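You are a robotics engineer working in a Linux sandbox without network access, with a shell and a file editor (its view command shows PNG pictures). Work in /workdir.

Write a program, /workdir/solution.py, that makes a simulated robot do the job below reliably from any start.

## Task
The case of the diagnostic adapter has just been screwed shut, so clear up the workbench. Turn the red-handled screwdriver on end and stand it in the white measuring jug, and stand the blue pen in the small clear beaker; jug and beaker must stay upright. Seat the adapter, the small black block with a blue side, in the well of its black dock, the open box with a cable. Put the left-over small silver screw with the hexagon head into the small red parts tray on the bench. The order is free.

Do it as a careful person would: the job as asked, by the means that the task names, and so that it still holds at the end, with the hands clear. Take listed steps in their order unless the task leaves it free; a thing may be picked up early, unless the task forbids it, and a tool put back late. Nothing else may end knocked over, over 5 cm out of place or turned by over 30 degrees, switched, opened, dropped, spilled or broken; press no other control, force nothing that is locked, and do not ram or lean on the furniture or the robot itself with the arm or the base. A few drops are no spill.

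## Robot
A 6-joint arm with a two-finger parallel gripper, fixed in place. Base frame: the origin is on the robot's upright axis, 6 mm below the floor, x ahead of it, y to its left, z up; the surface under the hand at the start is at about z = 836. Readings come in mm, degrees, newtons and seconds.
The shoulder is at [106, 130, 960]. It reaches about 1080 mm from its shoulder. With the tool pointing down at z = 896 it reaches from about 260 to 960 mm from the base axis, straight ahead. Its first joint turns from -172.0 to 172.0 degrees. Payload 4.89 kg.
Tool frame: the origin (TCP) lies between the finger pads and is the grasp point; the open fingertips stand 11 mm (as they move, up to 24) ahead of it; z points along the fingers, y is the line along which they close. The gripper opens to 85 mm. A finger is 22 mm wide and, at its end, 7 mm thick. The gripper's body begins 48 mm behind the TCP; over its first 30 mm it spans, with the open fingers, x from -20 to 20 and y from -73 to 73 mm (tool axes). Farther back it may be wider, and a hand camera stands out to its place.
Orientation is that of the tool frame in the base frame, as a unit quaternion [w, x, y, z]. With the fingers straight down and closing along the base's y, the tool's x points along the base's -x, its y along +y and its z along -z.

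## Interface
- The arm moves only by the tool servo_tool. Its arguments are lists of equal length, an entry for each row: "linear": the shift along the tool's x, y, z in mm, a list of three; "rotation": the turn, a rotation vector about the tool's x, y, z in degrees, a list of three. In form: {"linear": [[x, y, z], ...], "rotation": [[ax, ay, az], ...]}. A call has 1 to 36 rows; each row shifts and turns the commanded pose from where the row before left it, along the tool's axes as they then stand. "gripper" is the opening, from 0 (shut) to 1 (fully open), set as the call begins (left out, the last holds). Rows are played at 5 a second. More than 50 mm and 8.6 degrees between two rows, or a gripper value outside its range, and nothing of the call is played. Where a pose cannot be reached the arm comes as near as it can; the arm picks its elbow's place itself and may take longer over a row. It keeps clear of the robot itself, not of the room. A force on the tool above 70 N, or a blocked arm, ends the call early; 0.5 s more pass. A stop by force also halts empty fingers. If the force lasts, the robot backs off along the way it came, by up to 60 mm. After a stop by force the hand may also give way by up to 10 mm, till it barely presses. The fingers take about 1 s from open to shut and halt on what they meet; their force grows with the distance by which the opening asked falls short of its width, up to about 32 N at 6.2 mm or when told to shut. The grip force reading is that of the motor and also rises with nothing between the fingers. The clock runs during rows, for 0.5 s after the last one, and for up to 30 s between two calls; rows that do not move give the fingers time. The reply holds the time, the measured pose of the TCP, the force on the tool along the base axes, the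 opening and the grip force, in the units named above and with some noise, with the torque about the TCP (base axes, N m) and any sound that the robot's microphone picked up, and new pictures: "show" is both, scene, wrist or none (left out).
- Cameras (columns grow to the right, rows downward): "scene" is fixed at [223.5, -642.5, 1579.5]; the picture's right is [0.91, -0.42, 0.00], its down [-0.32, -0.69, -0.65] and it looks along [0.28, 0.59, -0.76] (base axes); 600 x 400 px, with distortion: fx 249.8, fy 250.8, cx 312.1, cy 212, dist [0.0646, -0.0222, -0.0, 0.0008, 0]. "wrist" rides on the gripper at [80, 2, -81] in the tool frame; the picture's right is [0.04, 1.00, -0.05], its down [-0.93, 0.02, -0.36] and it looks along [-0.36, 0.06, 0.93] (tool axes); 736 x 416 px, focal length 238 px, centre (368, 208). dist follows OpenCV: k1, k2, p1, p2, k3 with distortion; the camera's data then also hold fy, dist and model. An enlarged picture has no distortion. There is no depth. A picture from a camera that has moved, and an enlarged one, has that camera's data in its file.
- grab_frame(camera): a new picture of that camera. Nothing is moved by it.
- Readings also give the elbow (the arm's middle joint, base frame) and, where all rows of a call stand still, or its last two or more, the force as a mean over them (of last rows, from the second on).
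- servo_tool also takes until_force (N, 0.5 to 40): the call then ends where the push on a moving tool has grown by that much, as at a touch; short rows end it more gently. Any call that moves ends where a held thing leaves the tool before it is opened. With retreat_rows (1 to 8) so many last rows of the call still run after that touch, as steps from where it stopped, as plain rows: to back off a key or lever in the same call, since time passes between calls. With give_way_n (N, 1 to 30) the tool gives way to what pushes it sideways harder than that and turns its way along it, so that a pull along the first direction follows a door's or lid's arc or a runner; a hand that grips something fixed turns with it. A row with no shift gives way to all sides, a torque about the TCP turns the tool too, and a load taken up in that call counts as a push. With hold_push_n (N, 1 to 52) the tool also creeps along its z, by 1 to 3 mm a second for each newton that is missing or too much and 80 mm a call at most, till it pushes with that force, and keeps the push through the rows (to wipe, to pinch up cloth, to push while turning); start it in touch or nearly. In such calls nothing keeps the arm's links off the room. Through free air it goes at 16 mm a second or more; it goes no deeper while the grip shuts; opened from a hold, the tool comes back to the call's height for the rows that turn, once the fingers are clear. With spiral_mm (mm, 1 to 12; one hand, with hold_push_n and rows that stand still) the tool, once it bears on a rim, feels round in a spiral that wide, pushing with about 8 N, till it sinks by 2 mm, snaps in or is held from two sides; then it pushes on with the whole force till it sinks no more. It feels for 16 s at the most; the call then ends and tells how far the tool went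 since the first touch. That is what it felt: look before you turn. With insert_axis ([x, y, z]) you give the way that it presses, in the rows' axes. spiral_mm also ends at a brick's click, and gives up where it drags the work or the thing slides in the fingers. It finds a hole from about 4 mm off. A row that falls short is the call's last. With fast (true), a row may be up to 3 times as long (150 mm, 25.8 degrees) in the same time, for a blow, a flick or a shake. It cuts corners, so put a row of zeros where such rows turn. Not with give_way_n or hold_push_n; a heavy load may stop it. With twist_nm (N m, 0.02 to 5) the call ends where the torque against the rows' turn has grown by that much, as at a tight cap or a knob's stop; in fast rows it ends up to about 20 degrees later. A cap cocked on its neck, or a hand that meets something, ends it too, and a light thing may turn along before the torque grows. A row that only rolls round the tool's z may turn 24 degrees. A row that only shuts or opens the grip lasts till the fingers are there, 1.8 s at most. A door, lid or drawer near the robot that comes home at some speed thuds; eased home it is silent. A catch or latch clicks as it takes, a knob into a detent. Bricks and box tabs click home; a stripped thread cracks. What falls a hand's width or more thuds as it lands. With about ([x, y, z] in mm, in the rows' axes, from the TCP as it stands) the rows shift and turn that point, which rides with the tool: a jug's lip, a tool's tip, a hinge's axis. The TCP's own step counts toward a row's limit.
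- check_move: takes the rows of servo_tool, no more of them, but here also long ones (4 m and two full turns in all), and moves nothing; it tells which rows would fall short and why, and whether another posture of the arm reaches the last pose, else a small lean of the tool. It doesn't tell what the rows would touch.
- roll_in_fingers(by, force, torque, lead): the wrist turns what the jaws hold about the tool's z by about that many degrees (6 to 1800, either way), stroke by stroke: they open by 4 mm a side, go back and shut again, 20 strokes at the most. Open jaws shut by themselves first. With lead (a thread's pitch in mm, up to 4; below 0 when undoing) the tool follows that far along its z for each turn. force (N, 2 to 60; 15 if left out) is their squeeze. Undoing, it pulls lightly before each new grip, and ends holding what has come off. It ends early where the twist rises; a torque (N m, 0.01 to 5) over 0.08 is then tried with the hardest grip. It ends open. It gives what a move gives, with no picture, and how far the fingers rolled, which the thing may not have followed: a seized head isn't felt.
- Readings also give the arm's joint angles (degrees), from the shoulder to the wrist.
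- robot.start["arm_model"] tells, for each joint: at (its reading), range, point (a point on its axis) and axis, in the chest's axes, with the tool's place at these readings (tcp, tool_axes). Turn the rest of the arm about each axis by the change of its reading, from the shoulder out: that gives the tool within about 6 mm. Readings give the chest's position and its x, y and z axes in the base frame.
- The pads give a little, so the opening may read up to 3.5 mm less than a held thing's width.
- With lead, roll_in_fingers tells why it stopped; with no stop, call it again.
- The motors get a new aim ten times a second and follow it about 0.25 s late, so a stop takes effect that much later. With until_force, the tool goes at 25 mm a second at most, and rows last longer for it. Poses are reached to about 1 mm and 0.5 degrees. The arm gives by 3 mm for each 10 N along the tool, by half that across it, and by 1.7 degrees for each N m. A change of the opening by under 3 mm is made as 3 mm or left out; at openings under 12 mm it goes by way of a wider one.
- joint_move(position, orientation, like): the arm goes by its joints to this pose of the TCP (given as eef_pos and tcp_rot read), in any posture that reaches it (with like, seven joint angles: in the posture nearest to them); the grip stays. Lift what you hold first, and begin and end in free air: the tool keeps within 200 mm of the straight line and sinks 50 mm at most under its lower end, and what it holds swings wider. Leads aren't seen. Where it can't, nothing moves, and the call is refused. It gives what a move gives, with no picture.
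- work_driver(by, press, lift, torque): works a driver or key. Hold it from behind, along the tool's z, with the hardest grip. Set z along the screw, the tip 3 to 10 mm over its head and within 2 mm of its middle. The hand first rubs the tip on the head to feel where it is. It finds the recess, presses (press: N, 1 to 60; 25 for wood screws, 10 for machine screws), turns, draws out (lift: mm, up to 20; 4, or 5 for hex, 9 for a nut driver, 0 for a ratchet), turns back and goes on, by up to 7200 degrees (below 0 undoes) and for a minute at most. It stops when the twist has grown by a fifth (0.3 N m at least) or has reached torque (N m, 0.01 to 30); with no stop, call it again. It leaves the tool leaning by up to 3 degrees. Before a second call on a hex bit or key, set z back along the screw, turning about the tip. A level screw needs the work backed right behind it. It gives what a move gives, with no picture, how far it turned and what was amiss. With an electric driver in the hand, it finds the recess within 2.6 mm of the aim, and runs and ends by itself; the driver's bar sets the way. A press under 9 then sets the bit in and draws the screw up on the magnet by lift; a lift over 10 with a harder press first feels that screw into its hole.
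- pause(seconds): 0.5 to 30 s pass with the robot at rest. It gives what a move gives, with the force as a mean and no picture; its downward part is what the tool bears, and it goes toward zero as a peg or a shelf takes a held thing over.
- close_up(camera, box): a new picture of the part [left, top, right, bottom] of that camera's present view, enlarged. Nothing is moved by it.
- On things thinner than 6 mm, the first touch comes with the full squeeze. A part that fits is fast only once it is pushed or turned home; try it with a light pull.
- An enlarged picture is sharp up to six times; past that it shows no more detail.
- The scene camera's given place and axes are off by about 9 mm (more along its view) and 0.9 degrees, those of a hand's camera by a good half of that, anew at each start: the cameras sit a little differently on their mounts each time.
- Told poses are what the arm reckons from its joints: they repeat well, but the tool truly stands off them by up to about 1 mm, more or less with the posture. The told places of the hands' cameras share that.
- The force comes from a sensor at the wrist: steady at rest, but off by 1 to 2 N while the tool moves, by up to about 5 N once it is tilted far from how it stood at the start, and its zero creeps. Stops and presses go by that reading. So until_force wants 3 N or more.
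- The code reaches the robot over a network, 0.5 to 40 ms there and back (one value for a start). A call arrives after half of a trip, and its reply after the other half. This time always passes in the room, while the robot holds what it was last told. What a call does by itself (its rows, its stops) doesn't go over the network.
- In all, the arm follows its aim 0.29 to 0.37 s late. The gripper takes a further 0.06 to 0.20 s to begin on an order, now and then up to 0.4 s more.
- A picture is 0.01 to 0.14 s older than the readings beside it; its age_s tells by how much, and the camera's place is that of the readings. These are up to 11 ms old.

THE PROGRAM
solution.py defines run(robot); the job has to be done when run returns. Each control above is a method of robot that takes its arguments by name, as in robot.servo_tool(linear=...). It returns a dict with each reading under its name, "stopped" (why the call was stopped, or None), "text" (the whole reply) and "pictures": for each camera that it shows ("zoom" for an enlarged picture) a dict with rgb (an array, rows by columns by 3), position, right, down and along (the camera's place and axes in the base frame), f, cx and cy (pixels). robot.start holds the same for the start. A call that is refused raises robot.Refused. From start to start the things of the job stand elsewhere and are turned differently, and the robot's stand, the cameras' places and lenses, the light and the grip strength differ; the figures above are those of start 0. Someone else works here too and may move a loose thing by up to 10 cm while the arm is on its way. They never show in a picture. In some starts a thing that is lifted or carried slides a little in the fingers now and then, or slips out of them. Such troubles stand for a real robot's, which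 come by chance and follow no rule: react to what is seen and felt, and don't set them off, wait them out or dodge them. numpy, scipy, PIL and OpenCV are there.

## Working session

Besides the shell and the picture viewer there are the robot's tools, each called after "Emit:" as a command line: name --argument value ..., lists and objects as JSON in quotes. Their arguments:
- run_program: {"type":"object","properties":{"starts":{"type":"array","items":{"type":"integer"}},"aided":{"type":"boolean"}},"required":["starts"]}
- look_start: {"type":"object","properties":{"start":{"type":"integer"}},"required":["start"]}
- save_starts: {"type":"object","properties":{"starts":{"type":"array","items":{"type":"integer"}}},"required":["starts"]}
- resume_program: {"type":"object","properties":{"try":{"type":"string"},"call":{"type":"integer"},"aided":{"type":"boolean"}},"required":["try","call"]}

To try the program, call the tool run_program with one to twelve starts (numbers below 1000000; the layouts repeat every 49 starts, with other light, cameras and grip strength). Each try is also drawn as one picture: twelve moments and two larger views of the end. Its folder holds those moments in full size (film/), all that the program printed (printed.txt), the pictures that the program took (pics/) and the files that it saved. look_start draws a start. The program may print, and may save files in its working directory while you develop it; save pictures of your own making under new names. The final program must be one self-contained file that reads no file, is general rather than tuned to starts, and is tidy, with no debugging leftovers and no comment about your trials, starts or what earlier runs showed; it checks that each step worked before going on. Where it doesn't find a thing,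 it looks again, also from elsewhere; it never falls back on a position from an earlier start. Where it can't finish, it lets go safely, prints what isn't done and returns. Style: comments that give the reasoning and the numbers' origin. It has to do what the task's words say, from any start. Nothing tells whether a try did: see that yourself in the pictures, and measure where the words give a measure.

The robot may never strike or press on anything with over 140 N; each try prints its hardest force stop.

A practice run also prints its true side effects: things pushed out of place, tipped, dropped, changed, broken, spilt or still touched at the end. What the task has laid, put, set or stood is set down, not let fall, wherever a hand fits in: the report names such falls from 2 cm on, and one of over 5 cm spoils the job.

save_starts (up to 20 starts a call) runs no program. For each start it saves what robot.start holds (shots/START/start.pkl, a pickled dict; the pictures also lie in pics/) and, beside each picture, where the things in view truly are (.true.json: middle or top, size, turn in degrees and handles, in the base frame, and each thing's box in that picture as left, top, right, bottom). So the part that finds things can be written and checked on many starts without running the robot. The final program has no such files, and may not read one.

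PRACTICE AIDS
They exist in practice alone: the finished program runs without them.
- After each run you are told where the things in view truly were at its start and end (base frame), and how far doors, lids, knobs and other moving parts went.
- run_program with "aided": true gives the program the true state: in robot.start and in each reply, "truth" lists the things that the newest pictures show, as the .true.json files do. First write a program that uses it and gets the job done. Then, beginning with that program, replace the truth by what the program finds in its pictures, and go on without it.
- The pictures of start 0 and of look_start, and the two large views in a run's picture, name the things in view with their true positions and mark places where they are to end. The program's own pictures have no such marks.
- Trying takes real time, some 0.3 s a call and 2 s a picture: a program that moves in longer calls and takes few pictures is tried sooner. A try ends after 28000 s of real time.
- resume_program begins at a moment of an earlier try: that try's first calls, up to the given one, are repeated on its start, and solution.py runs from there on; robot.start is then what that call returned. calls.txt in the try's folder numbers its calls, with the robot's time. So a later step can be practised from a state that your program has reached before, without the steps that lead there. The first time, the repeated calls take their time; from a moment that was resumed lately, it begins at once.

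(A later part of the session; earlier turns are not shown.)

```bash
cd /workdir && ls && wc -l src/*.py dev/* && cat dev/build.sh && cat src/10_geometry.py src/20_kinematics.py
```

```text
dev
pics
runs
shots
solution.py
src
start0
    97 src/10_geometry.py
   105 src/20_kinematics.py
   217 src/30_views.py
   272 src/40_things.py
   114 src/50_arm.py
   201 src/60_room.py
   100 src/70_chores.py
   305 src/80_job.py
     7 dev/NOTES.md
    24 dev/base0.py
    44 dev/benchframe.py
     0 dev/benchframes.json
     3 dev/build.sh
    40 dev/cal0.py
    23 dev/col.py
    23 dev/collect.py
    34 dev/geo.py
    20 dev/layoutmap.py
    31 dev/lg.py
    10 dev/mont.py
    16 dev/ortho0.py
    25 dev/reach.py
    19 dev/summ.py
    17 dev/t1.py
    33 dev/t2.py
    28 dev/t3.py
    25 dev/t4.py
    22 dev/t5.py
    12 dev/t6.py
    18 dev/t7.py
    16 dev/t8.py
    10 dev/tile.py
     2 dev/tr.sh
    67 dev/trace.py
    24 dev/util.py
  2004 total
#!/bin/bash
# usage: build.sh [extra dev files appended]
cd /workdir; cat src/*.py "$@" > solution.py; python -c "import ast;ast.parse(open('solution.py').read())"
import contextlib
import itertools
from dataclasses import dataclass

import cv2
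import numpy as np
from scipy.optimize import least_squares
from scipy.sparse.csgraph import dijkstra
from scipy.spatial.transform import Rotation


class Setback(Exception):
    """A step did not work out; the caller looks again and tries anew."""


# --------------------------------------------------------------------------- geometry
# Poses are 4 x 4 matrices in mm; most helpers also take whole stacks of them.

def pose(axes=np.eye(3), origin=np.zeros(3)):
    axes, origin = np.asarray(axes, float), np.asarray(origin, float)
    out = np.zeros(np.broadcast_shapes(axes.shape[:-2], origin.shape[:-1]) + (4, 4))
    out[..., :3, :3], out[..., :3, 3], out[..., 3, 3] = axes, origin, 1
    return out


def vector(x, y, z):
    return np.stack(np.broadcast_arrays(x, y, z), -1).astype(float)


def shift(x=0, y=0, z=0):
    return pose(origin=vector(x, y, z))


def turn(axis, degrees):
    """Rotation about the x, y or z axis."""
    angle = np.radians(degrees)
    i, j = {"x": (1, 2), "y": (2, 0), "z": (0, 1)}[axis]
    out = pose(origin=np.zeros(np.shape(angle) + (3,)))
    out[..., i, i] = out[..., j, j] = np.cos(angle)
    out[..., j, i], out[..., i, j] = np.sin(angle), -np.sin(angle)
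    return out


def nudge(six):
    """The pose for a rotation vector in degrees and a shift in mm."""
    return pose(Rotation.from_rotvec(six[:3], degrees=True).as_matrix(), six[3:])


def inverse(frame):
    back = np.swapaxes(frame[..., :3, :3], -1, -2)
    return pose(back, -(back @ frame[..., :3, 3:])[..., 0])


def apply(frame, points):
    """Points (n x 3) given in a frame, or in each of a stack of frames, as seen from outside."""
    return np.asarray(points, float) @ np.swapaxes(frame[..., :3, :3], -1, -2) + frame[..., None, :3, 3]


def step_between(first, second):
    """Shift (mm) and rotation vector (degrees) that lead from one pose to the other, in the first's axes."""
    step = inverse(first) @ second
    return step[..., :3, 3], Rotation.from_matrix(step[..., :3, :3]).as_rotvec(degrees=True)


def length(vectors):
    return np.linalg.norm(vectors, axis=-1)


def unit(vectors):
    return vectors / length(vectors)[..., None]


def wrapped(degrees):
    return (degrees + 180) % 360 - 180


def ramp(value, zero, one):
    """0 at `zero`, 1 at `one`, linear between and flat beyond."""
    return np.clip((value - zero) / (one - zero), 0, 1)


def combinations(*choices):
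    """One flat array for each list of choices, together running through all their combinations."""
    return [grid.ravel() for grid in np.meshgrid(*choices, indexing="ij")]


def best_of(rated):
    """The (score, choice) pair with the highest score."""
    return max(rated, key=lambda pair: pair[0], default=(-np.inf, None))


def distance_to_segment(points, start, end):
    along = end - start
    share = np.clip(((points - start) * along).sum(-1) / (along * along).sum(-1), 0, 1)
    return length(points - start - share[..., None] * along)


# --------------------------------------------------------------------------- the arm's shape

FULL_GAP = 85.0
PAD_HALF_WIDTH = 11.0


def fingertip(gap):
    """How far the fingertips stand ahead of the TCP. They swing on 57.5 mm links: 11 mm open, 24 mm shut."""
    return np.sqrt(57.5 ** 2 - (gap / 2 - 5.5) ** 2) - 33.2


def hand_spheres(gap, camera):
    """Spheres (x, y, z, radius) round the hand in the tool frame; sizes from the data sheet and pictures of it."""
    tip, inner = fingertip(gap), gap / 2
    spheres = []
    for x, side in itertools.product((-7, 7), (-1, 1)):
        spheres += [(x, side * (inner + 4), tip - back, 5) for back in (4, 13, 22, 31)]
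        spheres += [(x, side * (inner + 10), tip - 44, 12), (x, side * (inner + 24), tip - 53, 12),
                    (x, side * 57, -74, 17)]
    spheres += [(0, -14, -92, 33), (0, 14, -92, 33), (-46, 0, -103, 22), (-46, 0, -125, 22), (55, 0, -110, 15),
                (*(camera[:3, 3] - 14 * camera[:3, 2]), 25), (0, 0, -125, 42), (0, 0, -155, 42)]
    return np.array(spheres, float)


def hand_outline(gap):
    """Convex pieces (corner points, tool frame) of the parts of the hand that its own camera sees."""
    tip, inner = fingertip(gap), gap / 2
    profiles = [(11, [(inner, tip), (inner + 8, tip), (inner + 14, tip - 38), (inner, tip - 38)]),
                (20, [(inner, tip - 38), (inner + 32, tip - 44), (72, -80), (30, -90), (5, -76)]),
                (38, [(0, -70), (30, -70), (42, -90), (0, -90)]), (20, [(0, -62), (25, -62), (0, -90)])]
    return [np.array([(x, side * y, z) for x in (-half, half) for y, z in profile], float)
            for half, profile in profiles for side in (-1, 1)]


class Kinematics:
    """Closed-form kinematics of the arm in the posture it starts in: elbow up, wrist not flipped."""

    # The listed third joint is a rigid stand-in.
    REAL = [0, 1, 3, 4, 5, 6]
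    # The post on the robot's stand behind the arm: foot, top and radius.
    MAST = (np.array([-88.0, -156, 700]), np.array([-88.0, -156, 1800]), 35)

    def __init__(self, start):
        model = start["arm_model"]
        points = np.array(model["point"], float)[self.REAL]
        axes = np.array(model["axis"], float)[self.REAL]
        self.root = points[0] + np.round(start["chest position"])
        self.upper_arm = length(np.cross(points[2] - points[1], axes[1]))
        self.forearm = length(np.cross(points[3] - points[2], axes[1]))
        self.sideways = (points[5] - points[0]) @ axes[1]
        self.wrist = length(np.cross(points[5] - points[4], axes[5]))
        self.tool = (model["tcp"] - points[4]) @ axes[5]
        # Stay 4 degrees off the stops, and away from the stretched elbow and the folded wrist,
        # where small steps of the tool take large ones of the joints.
        self.limits = np.array(model["range"], float)[self.REAL] + [4, -4]
        self.limits[2, 0], self.limits[4] = 10, (20, 155)

    def frames(self, joints):
        """Frames at the shoulder, the elbow, the first wrist joint, the wrist's middle and the TCP."""
        q = np.moveaxis(joints, -1, 0)
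        shoulder = pose(origin=self.root) @ turn("z", q[0])
        elbow = shoulder @ turn("y", q[1]) @ shift(z=self.upper_arm)
        wrist = elbow @ turn("y", q[2]) @ shift(z=self.forearm) @ turn("y", -q[3])
        middle = wrist @ shift(self.wrist, self.sideways)
        tool = middle @ turn("x", 90 - q[4]) @ turn("y", 180) @ turn("z", q[5]) @ shift(z=self.tool)
        return shoulder, elbow, wrist, middle, tool

    def tool_pose(self, joints):
        return self.frames(joints)[-1]

    def joints_for(self, tool):
        """Joint angles for tool poses, and whether they lie within the limits."""
        along = tool[..., :3, 2]
        x, y, z = np.moveaxis(tool[..., :3, 3] - self.tool * along - self.root, -1, 0)
        out = np.sqrt(np.maximum(x * x + y * y - self.sideways ** 2, 0))
        swing = np.arctan2(y, x) - np.arctan2(self.sideways, out)
        pitch = np.arctan2(along[..., 0] * np.cos(swing) + along[..., 1] * np.sin(swing), -along[..., 2])
        roll = np.arcsin(np.clip(along[..., 0] * np.sin(swing) - along[..., 1] * np.cos(swing), -1, 1))
        out, z = out - self.wrist * np.cos(pitch), z - self.wrist * np.sin(pitch)
        a, b = self.upper_arm, self.forearm
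        bend = np.arccos(np.clip((out * out + z * z - a * a - b * b) / (2 * a * b), -1, 1))
        lean = np.arctan2(out, z) - np.arctan2(b * np.sin(bend), a + b * np.cos(bend))
        joints = np.degrees(np.stack([swing, lean, bend, lean + bend + pitch, np.pi / 2 + roll, 0 * roll], -1))
        rest = inverse(self.tool_pose(joints)) @ tool
        joints[..., 5] = np.degrees(np.arctan2(rest[..., 1, 0], rest[..., 0, 0]))
        within = ((joints >= self.limits[:, 0]) & (joints <= self.limits[:, 1])).all(-1)
        return joints, within & (out > 60)

    def links(self, joints):
        """Capsules (start, end, radius) round the arm's castings, from the base out to the tool flange."""
        shoulder, elbow, wrist, middle, tool = self.frames(joints)

        def at(frame, *point):
            return apply(frame, [point])

        side = self.sideways
        return [(at(shoulder, 0, 0, -170), at(shoulder, 0, 0, 15), 70),
                (at(shoulder, 0, side, 0), at(elbow, 0, side, 0), 62),
                (at(elbow, 0, side + 10, 0), at(elbow, 0, 15, 0), 62),
                (at(elbow, 0, 7, 0), at(wrist, 0, 7, 0), 43),
                (at(wrist, 0, -17, 0), at(wrist, 0, side, 0), 44),
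                (at(wrist, -20, side, 0), at(middle, 0, 0, 0), 44),
                (at(tool, 0, 0, -self.tool - 20), at(tool, 0, 0, -180), 44)]
```

```bash
cd /workdir && cat src/30_views.py
```

```text
# --------------------------------------------------------------------------- pictures

# How far the hand's camera is said to sit off its told pose: degrees about, and mm along, its axes.
MOUNT_ERROR = np.array([0.5, 0.5, 0.5, 5, 5, 5])


class View:
    """A picture with its camera's pose, and its colours judged against the wood of the bench."""

    def __init__(self, picture, mount=np.eye(4), hidden=()):
        """mount corrects the camera's told pose; hidden lists convex pieces (base frame) that block the view."""
        self.rgb = picture["rgb"]
        self.told = pose(np.column_stack([picture[k] for k in ("right", "down", "along")]), picture["position"])
        self.pose = self.told @ mount
        self.focal = np.array([picture["f"], picture.get("fy", picture["f"])], float)
        # The camera counts from the picture's corner, arrays from the first pixel's middle.
        self.centre = np.array([picture["cx"], picture["cy"]]) - 0.5
        self.radial = np.array(picture.get("dist", (0, 0)), float)[:2]
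        self.size = np.array(self.rgb.shape[1::-1])
        self.open = np.ones(self.rgb.shape[:2], np.float32)
        for piece in hidden:
            self.hide(piece)
        self._judge_colours()

    @property
    def eye(self):
        return self.pose[:3, 3]

    def project(self, points):
        local = (points - self.eye) @ self.pose[:3, :3]
        flat = local[..., :2] / np.maximum(local[..., 2:], 1)
        square = np.minimum((flat * flat).sum(-1, keepdims=True), 3)
        return self.centre + self.focal * flat * (1 + self.radial[0] * square + self.radial[1] * square ** 2)

    def bearings(self, pixels):
        """Unit rays through pixels, in the camera's own axes."""
        flat = bent = (pixels - self.centre) / self.focal
        for _ in range(5):
            square = (flat * flat).sum(-1, keepdims=True)
            flat = bent / (1 + self.radial[0] * square + self.radial[1] * square ** 2)
        return unit(vector(flat[..., 0], flat[..., 1], 1))

    def tone_at(self, tone, points):
        """A tone at (rows x columns x 3) points, and whether they are in sight."""
        pixels = self.project(points)
        return sample(self.tones[tone], pixels), sample(self.open, pixels) > 0.99

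    def outline(self, piece):
        return cv2.convexHull(np.clip(self.project(piece), -2e4, 2e4).round().astype(np.int32))

    def hide(self, piece, margin=4):
        """Leave out what a convex piece covers, with a margin in mm for errors in its place."""
        grown = piece[:, None] + margin * np.vstack([np.eye(3), -np.eye(3)])
        cv2.fillConvexPoly(self.open, self.outline(grown.reshape(-1, 3)), 0)

    def _judge_colours(self):
        """Make a map from 0 to 1 for each kind of colour.

        Exposure and white balance change with each picture. In logarithms they are mere offsets,
        so all is measured from the wood, which fills much of every view. On these scales red
        plastic lies at redness 0.65 and more; warmth is 1 for wood, 0 for grey and near -1 for
        blue; lightness is about 1.2 for paper and -0.7 for black plastic, or 0 where it shines.
        """
        smooth = cv2.GaussianBlur(self.rgb.astype(np.float32), (0, 0), 0.7) + 6
        r, g, b = cv2.split(np.log(smooth))
        redness, warmth, lightness = r - g, r - b, np.log(cv2.cvtColor(smooth, cv2.COLOR_RGB2GRAY))
        wood = (self.open > 0) & (abs(redness - 0.5) < 0.33) & (abs(g - b - 0.48) < 0.38) & (lightness > 3.5)
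        # With no wood in the picture, its usual colour has to do.
        of_wood = ([np.median(scale[wood]) for scale in (redness, warmth, lightness)] if wood.mean() > 0.02
                   else (0.5, 1.0, np.median(lightness) - 0.3))
        self.redness, self.lightness = redness - of_wood[0], lightness - of_wood[2]
        self.warmth = warmth / max(of_wood[1], 0.3)
        red, plain = ramp(self.redness, 0.22, 0.52), ramp(self.warmth, 0.7, 0.3)
        dark = np.maximum(plain * ramp(self.lightness, 0.45, 0.05), ramp(self.lightness, -0.8, -1.2) * (1 - red))
        self.tones = {"red": red, "blue": ramp(self.warmth, 0.0, -0.5), "plain": plain, "dark": dark,
                      "black": ramp(self.lightness, -0.4, -0.9) * dark,
                      "pale": plain * ramp(self.lightness, -0.35, 0.05),
                      "milky": ramp(self.warmth, 0.85, 0.35) * ramp(self.lightness, -0.35, 0.05),
                      "tan": (1 - plain) * ramp(self.lightness - self.redness, 0.35, 0.7),
                      "wood": ramp(abs(self.redness), 0.32, 0.2) * (1 - np.maximum(plain, dark))}


def sample(image, pixels):
    """An image's values at (rows x columns x 2) pixel positions; 0 outside it."""
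    return cv2.remap(image, pixels.astype(np.float32), None, cv2.INTER_LINEAR)


def landmarks(view):
    """Rays to a picture's SIFT points, and their descriptors."""
    finder = cv2.SIFT_create(nfeatures=1500, contrastThreshold=0.02, enable_precise_upscale=True)
    spots, looks = finder.detectAndCompute(cv2.cvtColor(view.rgb, cv2.COLOR_RGB2GRAY), view.open.astype(np.uint8))
    if len(spots) < 2:
        raise Setback("a picture shows nothing to go by")
    return view.bearings(np.array([spot.pt for spot in spots])), np.sqrt(looks / looks.sum(1, keepdims=True))


def calibrate(views, rough_height):
    """Find how the hand's camera truly sits, and the bench's height, from several of its pictures.

    Two rays to the same landmark have to meet. The mount that makes them meet best is the true
    one, and the level on which most of them then meet is the bench's top.
    """
    marks = [landmarks(view) for view in views]
    pairs = [(i, j, marks[i][0][best.queryIdx], marks[j][0][best.trainIdx])
             for i, j in itertools.combinations(range(len(views)), 2)
             for best, second in cv2.BFMatcher().knnMatch(marks[i][1], marks[j][1], k=2)
             if best.distance < 0.8 * second.distance]
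    if len(pairs) < 100:
        raise Setback("too few landmarks to calibrate the hand's camera")
    first, second, first_rays, second_rays = map(np.array, zip(*pairs))
    told = np.array([view.told for view in views])

    def meet(error):
        """By how many pixels the rays miss each other, where they meet, and whether that can be trusted."""
        cameras = told @ nudge(error)
        a = (cameras[first, :3, :3] @ first_rays[..., None])[..., 0]
        b = (cameras[second, :3, :3] @ second_rays[..., None])[..., 0]
        base, across = cameras[second, :3, 3] - cameras[first, :3, 3], np.cross(a, b)
        sine = length(across) + 1e-9
        far_a, far_b = ((np.cross(base, ray) * across).sum(1) / sine ** 2 for ray in (b, a))
        miss = (base * across).sum(1) / sine / (np.hypot(far_a, far_b) + 1) * views[0].focal[0]
        sound = (np.minimum(far_a, far_b) > 200) & (np.maximum(far_a, far_b) < 1600) & (sine > 0.15)
        return miss, cameras[first, :3, 3] + a * far_a[:, None], sound

    error = np.zeros(6)
    # The told pose is good to some 10 pixels; SIFT places a point to about 0.3.
    for gate, loss in ((12, "soft_l1"), (2, "cauchy")):
        miss, _, sound = meet(error)
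        kept = sound & (abs(miss) < gate)
        error = least_squares(lambda e: np.r_[meet(e)[0][kept], 0.3 * e / MOUNT_ERROR], error,
                              loss=loss, f_scale=0.3).x
    miss, points, sound = meet(error)
    heights = points[sound & (abs(miss) < 0.6), 2]
    levels = rough_height + np.arange(-40, 40, 0.25)
    votes = np.exp(-0.5 * ((heights[:, None] - levels) / 1.5) ** 2).sum(0)
    return nudge(error), levels[votes.argmax()]


class Plan:
    """A level grid of square cells onto which pictures are projected; rows run along its frame's x."""

    def __init__(self, frame, low, high, cell):
        self.frame, self.low, self.cell = frame, np.array(low, float), cell
        x, y = np.meshgrid(*(np.arange(a, b, cell) for a, b in zip(low, high)), indexing="ij")
        self.shape = x.shape
        self.points = apply(frame, vector(x, y, 0))

    def cells(self, points):
        """Column and row of base-frame points."""
        local = (points - self.frame[:3, 3]) @ self.frame[:3, :2]
        return ((local - self.low) / self.cell)[..., ::-1]

    def place(self, cells):
        """Base-frame points of (column, row) positions."""
        local = np.asarray(cells, float)[..., ::-1] * self.cell + self.low
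        return local @ self.frame[:3, :2].T + self.frame[:3, 3]

    def layers(self, views, tone, height=0):
        """For each view: a tone at this height above the cells, and whether the view shows that point."""
        values, shown = zip(*(view.tone_at(tone, self.points + [0, 0, height]) for view in views))
        return np.array(values), np.array(shown)

    def mean(self, views, tone, height=0):
        values, shown = self.layers(views, tone, height)
        return (values * shown).sum(0) / np.maximum(shown.sum(0), 1).astype(np.float32)

    def most(self, views, tone, height=0):
        values, shown = self.layers(views, tone, height)
        return (values * shown).max(0)

    def footprint(self, pieces, margin=0):
        mask = np.zeros(self.shape, np.uint8)
        for piece in pieces:
            cv2.fillConvexPoly(mask, cv2.convexHull(self.cells(piece).round().astype(np.int32)), 1)
        return cv2.dilate(mask, disc(margin / self.cell)) > 0


def disc(radius):
    return cv2.getStructuringElement(cv2.MORPH_ELLIPSE, (2 * round(radius) + 1,) * 2)


def blobs(mask):
    """The (column, row) positions in each connected patch of a mask, largest first."""
    count, labels, boxes, _ = cv2.connectedComponentsWithStats(mask.astype(np.uint8))
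    patches = [np.argwhere(labels[y:y + h, x:x + w] == k)[:, ::-1] + (x, y)
               for k, (x, y, w, h, _) in zip(range(count), boxes) if k]
    return sorted((patch.astype(np.float32) for patch in patches), key=len, reverse=True)


BENCH = np.array([730.0, 1600.0])


def find_bench(views, height):
    """The bench's frame: its origin at the top's front right corner, x toward the wall.

    The top is the rectangle of its size that takes in the most wood and the least of anything else.
    """
    cell = 6
    plan = Plan(shift(z=height), (-900, -1500), (2100, 1500), cell)
    wood, shown = plan.layers(views, "wood")
    # Things cover much of the top, so what is not wood counts little against it.
    votes = (((wood - 0.15) * shown).sum(0) / (shown.sum(0) + 0.5)).astype(np.float32)
    window = tuple((BENCH[::-1] / cell).round().astype(int))

    def best_at(heading):
        turned = Plan(turn("z", heading) @ shift(z=height), (0, -1500), (1400, 1500), cell)
        sums = cv2.blur(sample(votes, plan.cells(turned.points)), window, borderType=cv2.BORDER_CONSTANT)
        # Where an end is out of sight, a whole stretch of places does equally well; take its middle.
        return sums.max(), heading, turned.place(np.argwhere(sums > sums.max() - 1e-4).mean(0)[::-1])

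    rough = max(map(best_at, np.arange(-75, 76, 5)), key=lambda match: match[0])[1]
    score, heading, middle = max(map(best_at, rough + np.arange(-4, 4.1, 0.25)), key=lambda match: match[0])
    if score < 0.04:
        raise Setback("no bench in sight")
    return shift(*middle) @ turn("z", heading) @ shift(*-BENCH / 2)
```

```bash
cd /workdir && cat src/40_things.py
```

```text
# --------------------------------------------------------------------------- the things

def block(size, rounding=0, middle=(0, 0, 0)):
    """Corner points of a box with rounded edges."""
    corners = np.array(list(itertools.product((-1, 1), repeat=3)))
    bulges = unit(np.array(list(itertools.product((0, 1), repeat=3))[1:], float)) if rounding else np.zeros((1, 3))
    return (corners[:, None] * (np.array(size) / 2 - rounding + rounding * bulges)).reshape(-1, 3) + middle


def turned_part(*profile, sides=24):
    """Points of a body that is round about z, from (z, radius) pairs."""
    angles = np.arange(sides) * 2 * np.pi / sides
    return np.vstack([vector(radius * np.cos(angles), radius * np.sin(angles), z) for z, radius in profile])


def rod_part(*profile):
    """The same, round about x."""
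    return turned_part(*profile, sides=12)[:, ::-1]


def walls(long, wide, high, thick):
    """The four walls of an open box."""
    return [wall for side in (-0.5, 0.5) for wall in (block((long, thick, high), 0, (0, side * (wide - thick), 0)),
                                                      block((thick, wide, high), 0, (side * (long - thick), 0, 0)))]


@dataclass(eq=False)
class Kind:
    """A thing's shape: convex parts (tone, points) about its middle, x along it and z up as it rests.

    The first part is the one searched for. A part with no tone is only something to keep clear of.
    """
    name: str
    parts: list
    symmetry: int  # it looks the same after so many degrees; 0 if it is round
    least_score: float = 0.5  # a match below this is taken for something else
    hollow: list = None  # the pieces to keep clear of, if there is room inside it

    @property
    def pieces(self):
        return [points for _, points in self.parts]

    @property
    def points(self):
        return np.vstack(self.pieces)

    @property
    def rest(self):
        """The height of its middle above what it rests on."""
        return -self.points[:, 2].min()

    @property
    def size(self):
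        return np.ptp(self.points, axis=0)


# Sizes in mm, as measured on the things. Rods have their point at +x.
SCREWDRIVER = Kind("screwdriver", [("red", rod_part((-100, 6.5), (-91, 12), (-38, 12), (-4, 11))),
                                   ("pale", rod_part((0, 3), (100, 3)))], 360)
PEN = Kind("pen", [("blue", rod_part((-69, 4.5), (53, 4.5), (69, 0.8)))], 360)
SCREW = Kind("screw", [("pale", rod_part((-17.5, 4), (17.5, 4))),
                       ("pale", rod_part((-17.5, 6.5), (-12, 6.5)))], 360, 0.2)
ADAPTER = Kind("adapter", [("dark", block((80, 46, 50), 7))], 180)
DOCK = Kind("dock", [("dark", np.vstack([block((112, 78, 32)), block((120, 85, 9), 3, (0, 0, -11.5))]))], 180,
            hollow=walls(114, 80, 32, 13))
TRAY = Kind("tray", [("red", (turned_part((-15, 12), (15, 18), sides=12) + block((164, 94, 0))[::2, None])
                      .reshape(-1, 3))], 180, hollow=walls(200, 130, 30, 9))
JUG = Kind("jug", [("plain", turned_part((-62.5, 41), (62.5, 47))), (None, block((46, 14, 90), 0, (67, 0, 5)))], 0)
BEAKER = Kind("beaker", [("milky", turned_part((-37.5, 25), (37.5, 29)))], 0)
COMPUTER = Kind("computer", [("black", block((200, 115, 320), 10))], 180)
BOTTLE = Kind("pump bottle", [("pale", block((75, 60, 140), 12, (0, 0, -28))),
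                              (None, turned_part((42, 36), (98, 42)))], 180, 0.6)
REMOTE = Kind("remote control", [("dark", block((160, 44, 17), 5))], 180)
STAMP = Kind("stamp", [("tan", turned_part((14, 8), (20, 13), (26, 14), (32, 13), (39, 6))),
                       (None, turned_part((-39, 31), (-12, 31)))], 0, 0.15)

# How far these floors lie above the bench.
VESSEL_FLOOR, WELL_FLOOR, TRAY_FLOOR = 6.0, 10.0, 4.0

# How far a pose may be off: degrees about and mm along the axes of a frame at the thing.
ON_BENCH = np.array([0, 0, 30, 30, 30, 0])
ANYHOW = np.array([20, 20, 20, 20, 20, 20])
BETWEEN_PADS = np.array([0, 8, 0.5, 8, 0.5, 2])


def outline_points(view, piece, count):
    """Points spread evenly round the outline of a convex piece, and the outward normals there in the picture."""
    pixels = view.project(piece)
    ring = cv2.convexHull(pixels.astype(np.float32), returnPoints=False)[:, 0]
    after = np.roll(ring, -1)
    spans = length(piece[after] - piece[ring])
    marks = (np.arange(count) + 0.5) / count * spans.sum()
    edge = np.searchsorted(np.cumsum(spans), marks)
    share = (1 + (marks - np.cumsum(spans)[edge]) / spans[edge])[:, None]
    along = unit(pixels[after[edge]] - pixels[ring[edge]] + 1e-9)
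    return piece[ring[edge]] * (1 - share) + piece[after[edge]] * share, along[:, ::-1] * (1, -1)


def crossings(kind, place, views, offsets):
    """Run across a thing's expected outlines, at offsets in mm outward.

    Gives for each view and part: the view, the outline's points and normals where it is in
    sight, the pixels to a mm there, the tones met, and how many points there are in all.
    """
    for view, (tone, points) in itertools.product(views, kind.parts):
        piece = apply(place, points)
        if tone is None or ((piece - view.eye) @ view.pose[:3, 2]).min() < 10:
            continue
        count = 90 if points is kind.parts[0][1] else 40
        rim, normals = outline_points(view, piece, count)
        scale = view.focal[0] / ((rim - view.eye) @ view.pose[:3, 2])
        pixels = view.project(rim)[:, None] + (normals * scale[:, None])[:, None] * offsets[:, None]
        shown = sample(view.open, pixels).min(1) > 0.99
        if shown.any():
            yield view, rim[shown], normals[shown], scale[shown], sample(view.tones[tone], pixels[shown]), count


def agreement(kind, place, views):
    """From 0 to 1: how much of the outline has the thing's tone inside and not outside.

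    Where the background has that tone as well, nothing can be told; that earns a little.
    """
    earned, share = [], 0
    for *_, tones, count in crossings(kind, place, views, np.array([-4, -3, -2, 3, 4.5])):
        inside, outside = tones[:, :3].max(1), tones[:, 3:].min(1)
        earned.append(inside * (1 - 0.7 * outside))
        share += len(tones) / count
    return float(np.concatenate(earned).mean() * ramp(share, 0.1, 0.4)) if earned else 0.0


def fit(kind, place, views, play=ON_BENCH, pivot=None, reaches=(10, 7, 5, 3, 3, 2)):
    """Move a thing's pose within its play (about a pivot, else level at its middle) till its outline lies on edges."""
    pivot = shift(*place[:3, 3]) if pivot is None else pivot
    motions, total = np.diag(play)[play > 0], 0

    def moved(amounts):
        return pivot @ nudge(amounts @ motions) @ inverse(pivot)

    for reach in reaches:
        offsets = np.linspace(-1.5 * reach, 1.5 * reach, 37)
        trials = [moved(amounts) for amounts in 0.01 * np.eye(len(motions))]
        rows = []
        for view, rim, normals, scale, tones, _ in crossings(kind, place, views, offsets):
            # The edge is where the tone drops most from the 6 samples inside to the 6 outside.
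            sums = np.cumsum(np.pad(tones, ((0, 0), (1, 0))), 1)
            drops = (sums[:, 6:-7] - sums[:, :-13] - sums[:, 13:] + sums[:, 7:-6]) / 6
            drops *= 1 - 0.15 * (offsets[6:-6] / reach) ** 2
            pixels = view.project(rim)
            slopes = [((view.project(apply(trial, rim)) - pixels) * normals).sum(1) / scale / 0.01 for trial in trials]
            rows.append(np.column_stack([*slopes, offsets[6:-6][drops.argmax(1)], ramp(drops.max(1), 0.08, 0.5)]))
        if not rows:
            break
        rows = np.vstack(rows)
        slopes, misses, strengths = rows[:, :-2], rows[:, -2], rows[:, -1]
        amounts = np.zeros(len(motions))
        for _ in range(4):
            weights = strengths / (1 + ((misses - slopes @ amounts) / (0.4 * reach)) ** 2)
            amounts = np.linalg.solve(slopes.T * weights @ slopes + np.eye(len(motions)),
                                      slopes.T * weights @ misses - total)
        place, pivot, total = moved(amounts) @ place, moved(amounts) @ pivot, total + amounts
    return place


def likely_places(kind, views, plan):
    """The poses on a plan where a patch of the thing's tone has the footprint of its first part."""
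    tone, points = kind.parts[0]
    low, high = points.min(0), points.max(0)
    # Only on the footprint do the views show the tone both near the part's foot and near its top.
    shares = (0.5,) if high[2] - low[2] < 28 else (0.15, 0.5, 0.85)
    heights = kind.rest + low[2] + np.array(shares) * (high[2] - low[2])
    solid = np.min([plan.mean(views, tone, height) for height in heights], 0) ** 1.5
    middle = (low + high) / 2 * (1, 1, 0)
    half = plan.cell * (np.ceil((length(high - low) / 2 + 12) / plan.cell) + 0.01)
    stencil = Plan(np.eye(4), (-half, -half), (half, half), plan.cell)
    # Step by the angle at which the ends move by half the part's width.
    headings = np.arange(0, 180, min(15, 57 * (high - low)[1] / (high - low)[0]) if kind.symmetry else 180)
    best, best_heading = np.full(plan.shape, -1, np.float32), np.zeros(plan.shape)
    for heading in headings:
        piece = [apply(turn("z", heading), points - middle)]
        inner = stencil.footprint(piece)
        ring = stencil.footprint(piece, 10) & ~inner
        match = cv2.filter2D(solid, -1, inner / inner.sum() - 0.8 * ring / ring.sum())
        best_heading[match > best], best = heading, np.maximum(best, match)
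    for _ in range(20):
        _, match, _, cell = cv2.minMaxLoc(best)
        if match < 0.1:
            return
        cv2.circle(best, cell, round(0.5 * (high - low)[0] / plan.cell), -1, cv2.FILLED)
        for flip in {0: (0,), 180: (0, 90), 360: (0, 180)}[kind.symmetry]:
            yield (pose(plan.frame[:3, :3], plan.place(cell)) @ turn("z", best_heading[cell[::-1]] + flip)
                   @ shift(*-middle[:2], kind.rest))


def screw_matches(views, plan):
    """The screw mirrors what is round it, so it has no true outline: rate each lone silver streak by its size."""
    silver, grey = (plan.mean(views, tone, 10) for tone in ("pale", "plain"))
    witnesses = plan.layers(views, "pale", 10)[1].sum(0)
    # A sheen on the wood is grey too, so try several levels of grey.
    for level in (0.3, 0.6, 0.9):
        streaks = cv2.morphologyEx((grey > level).astype(np.uint8), cv2.MORPH_CLOSE, disc(2 / plan.cell))
        alone = cv2.blur((witnesses > 0) * ramp(grey, 0.6, 0.2), (round(50 / plan.cell),) * 2)
        for patch in blobs(streaks):
            if not 80 < len(patch) * plan.cell ** 2 < 600:
                continue
            points, cells = plan.place(patch), tuple(patch.T[::-1].astype(int))
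            along = np.linalg.svd(points - points.mean(0), full_matrices=False)[2][0]
            axes = turn("z", np.degrees(np.arctan2(along[1], along[0])))
            x, y, z = apply(inverse(axes), points).T
            long, wide, middle = np.ptp(x) + plan.cell, np.ptp(y) + plan.cell, (x.min() + x.max()) / 2
            score = (ramp(abs(long - 35), 14, 3) * ramp(wide, 22, 16) * ramp(np.percentile(silver[cells], 75), 0.1, 0.9)
                     * ramp(alone[cells].mean(), 0.2, 0.75) * ramp(witnesses[cells].mean() / len(views), 0, 0.5))
            # The head makes its end the heavier one.
            yield float(score), axes @ shift(middle, y.mean(), z[0] + SCREW.rest) @ turn("z", 180 * (x.mean() > middle))


def with_handle_found(place, views):
    """The jug's pose, turned so that x points to where the views show its handle."""
    poses = place @ turn("z", np.arange(0, 360, 5))
    handles = apply(poses, [(60, 0, 42), (72, 0, 42), (83, 0, 35), (82, 0, 20), (80, 0, 0), (76, 0, -20)])
    seen, total = np.zeros(len(poses)), np.full(len(poses), 2.0)
    for view in views:
        beside = cv2.fillConvexPoly(view.open.copy(), view.outline(apply(place, JUG.pieces[0] * (1.06, 1.06, 1))), 0)
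        shown = sample(beside, view.project(handles))
        seen += (shown * sample(view.tones["pale"], view.project(handles))).sum(1)
        total += shown.sum(1)
    return poses[np.argmax((seen + 1) / total)]


def find(kind, views, plan, possible, guesses=()):
    """The score and pose of the best match for a thing that rests on a plan, among those that are `possible`."""
    if kind is SCREW:
        matches = screw_matches(views, plan)
    else:
        likely = itertools.islice((place for place in likely_places(kind, views, plan) if possible(place)), 8)
        # The taller a thing is, the more of the bench it hides, and the farther off the first guess is.
        reaches = [reach for reach in (40, 30, 20, 14) if reach <= kind.rest / 4] + [10, 7, 5, 3, 3, 2]
        places = [fit(kind, place, views, reaches=reaches) for place in [*guesses, *likely]]
        matches = [(agreement(kind, place, views), place) for place in places]
    score, place = best_of(match for match in matches if possible(match[1]))
    return score, with_handle_found(place, views) if kind is JUG and place is not None else place


def slid_in_hand(kind, place, view, pads):
    """Where a held rod is seen to be, from where it was thought to be and the pose of the pads."""
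    tone, points = kind.parts[0]
    # First run along it, in case its ends are too far off for the fit to find them.
    marks, slides = np.arange(-180, 180, 2.0), np.arange(-80, 81, 2.0)
    values, shown = view.tone_at(tone, apply(place, vector(marks, 0, 0))[None])
    covered = (marks >= points[:, 0].min() + slides[:, None]) & (marks <= points[:, 0].max() + slides[:, None])
    slide = slides[np.argmax((covered * shown * (values - 0.5)).sum(1) - 0.02 * abs(slides))]
    return fit(kind, place @ shift(slide if abs(slide) > 14 else 0), [view], BETWEEN_PADS, pads,
               (14, 14, 10, 8, 5, 3, 2, 2, 1.5, 1.5))


def find_standing(rod, vessel, at, views):
    """The score and pose of a rod that has its point on the floor of a vessel and leans on its rim."""
    foot, mouth = (length(vessel.pieces[0][k, :2]) - 3 for k in (0, -1))
    out, around, bearing = combinations((0.1, 0.4, 0.7, 0.95), np.arange(0, 360, 20), np.arange(0, 360, 5))
    tips = (at @ turn("z", around) @ shift(out * foot, 0, VESSEL_FLOOR - vessel.rest))[:, :3, 3]
    ups = unit((at @ turn("z", bearing) @ shift(mouth - rod.rest, 0, vessel.rest))[:, :3, 3] - tips)
    # Its colour has to show from the rim up to its end, and not beyond.
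    marks = tips[:, None] + ups[:, None] * (rod.size[0] + np.array([-60, -46, -32, -20, -9, 22]))[:, None]
    scores = []
    for view in views:
        values, shown = view.tone_at(rod.parts[0][0], marks)
        scores.append((values * shown) @ (0.2, 0.2, 0.2, 0.2, 0.2, -0.1))
    scores = np.min(scores, 0)
    tip, up = tips[scores.argmax()], ups[scores.argmax()]
    heading, lean = np.degrees([np.arctan2(up[1], up[0]), np.arccos(up[2])])
    return scores.max(), shift(*tip) @ turn("z", heading) @ turn("y", 90 + lean) @ shift(-rod.size[0] / 2)
```

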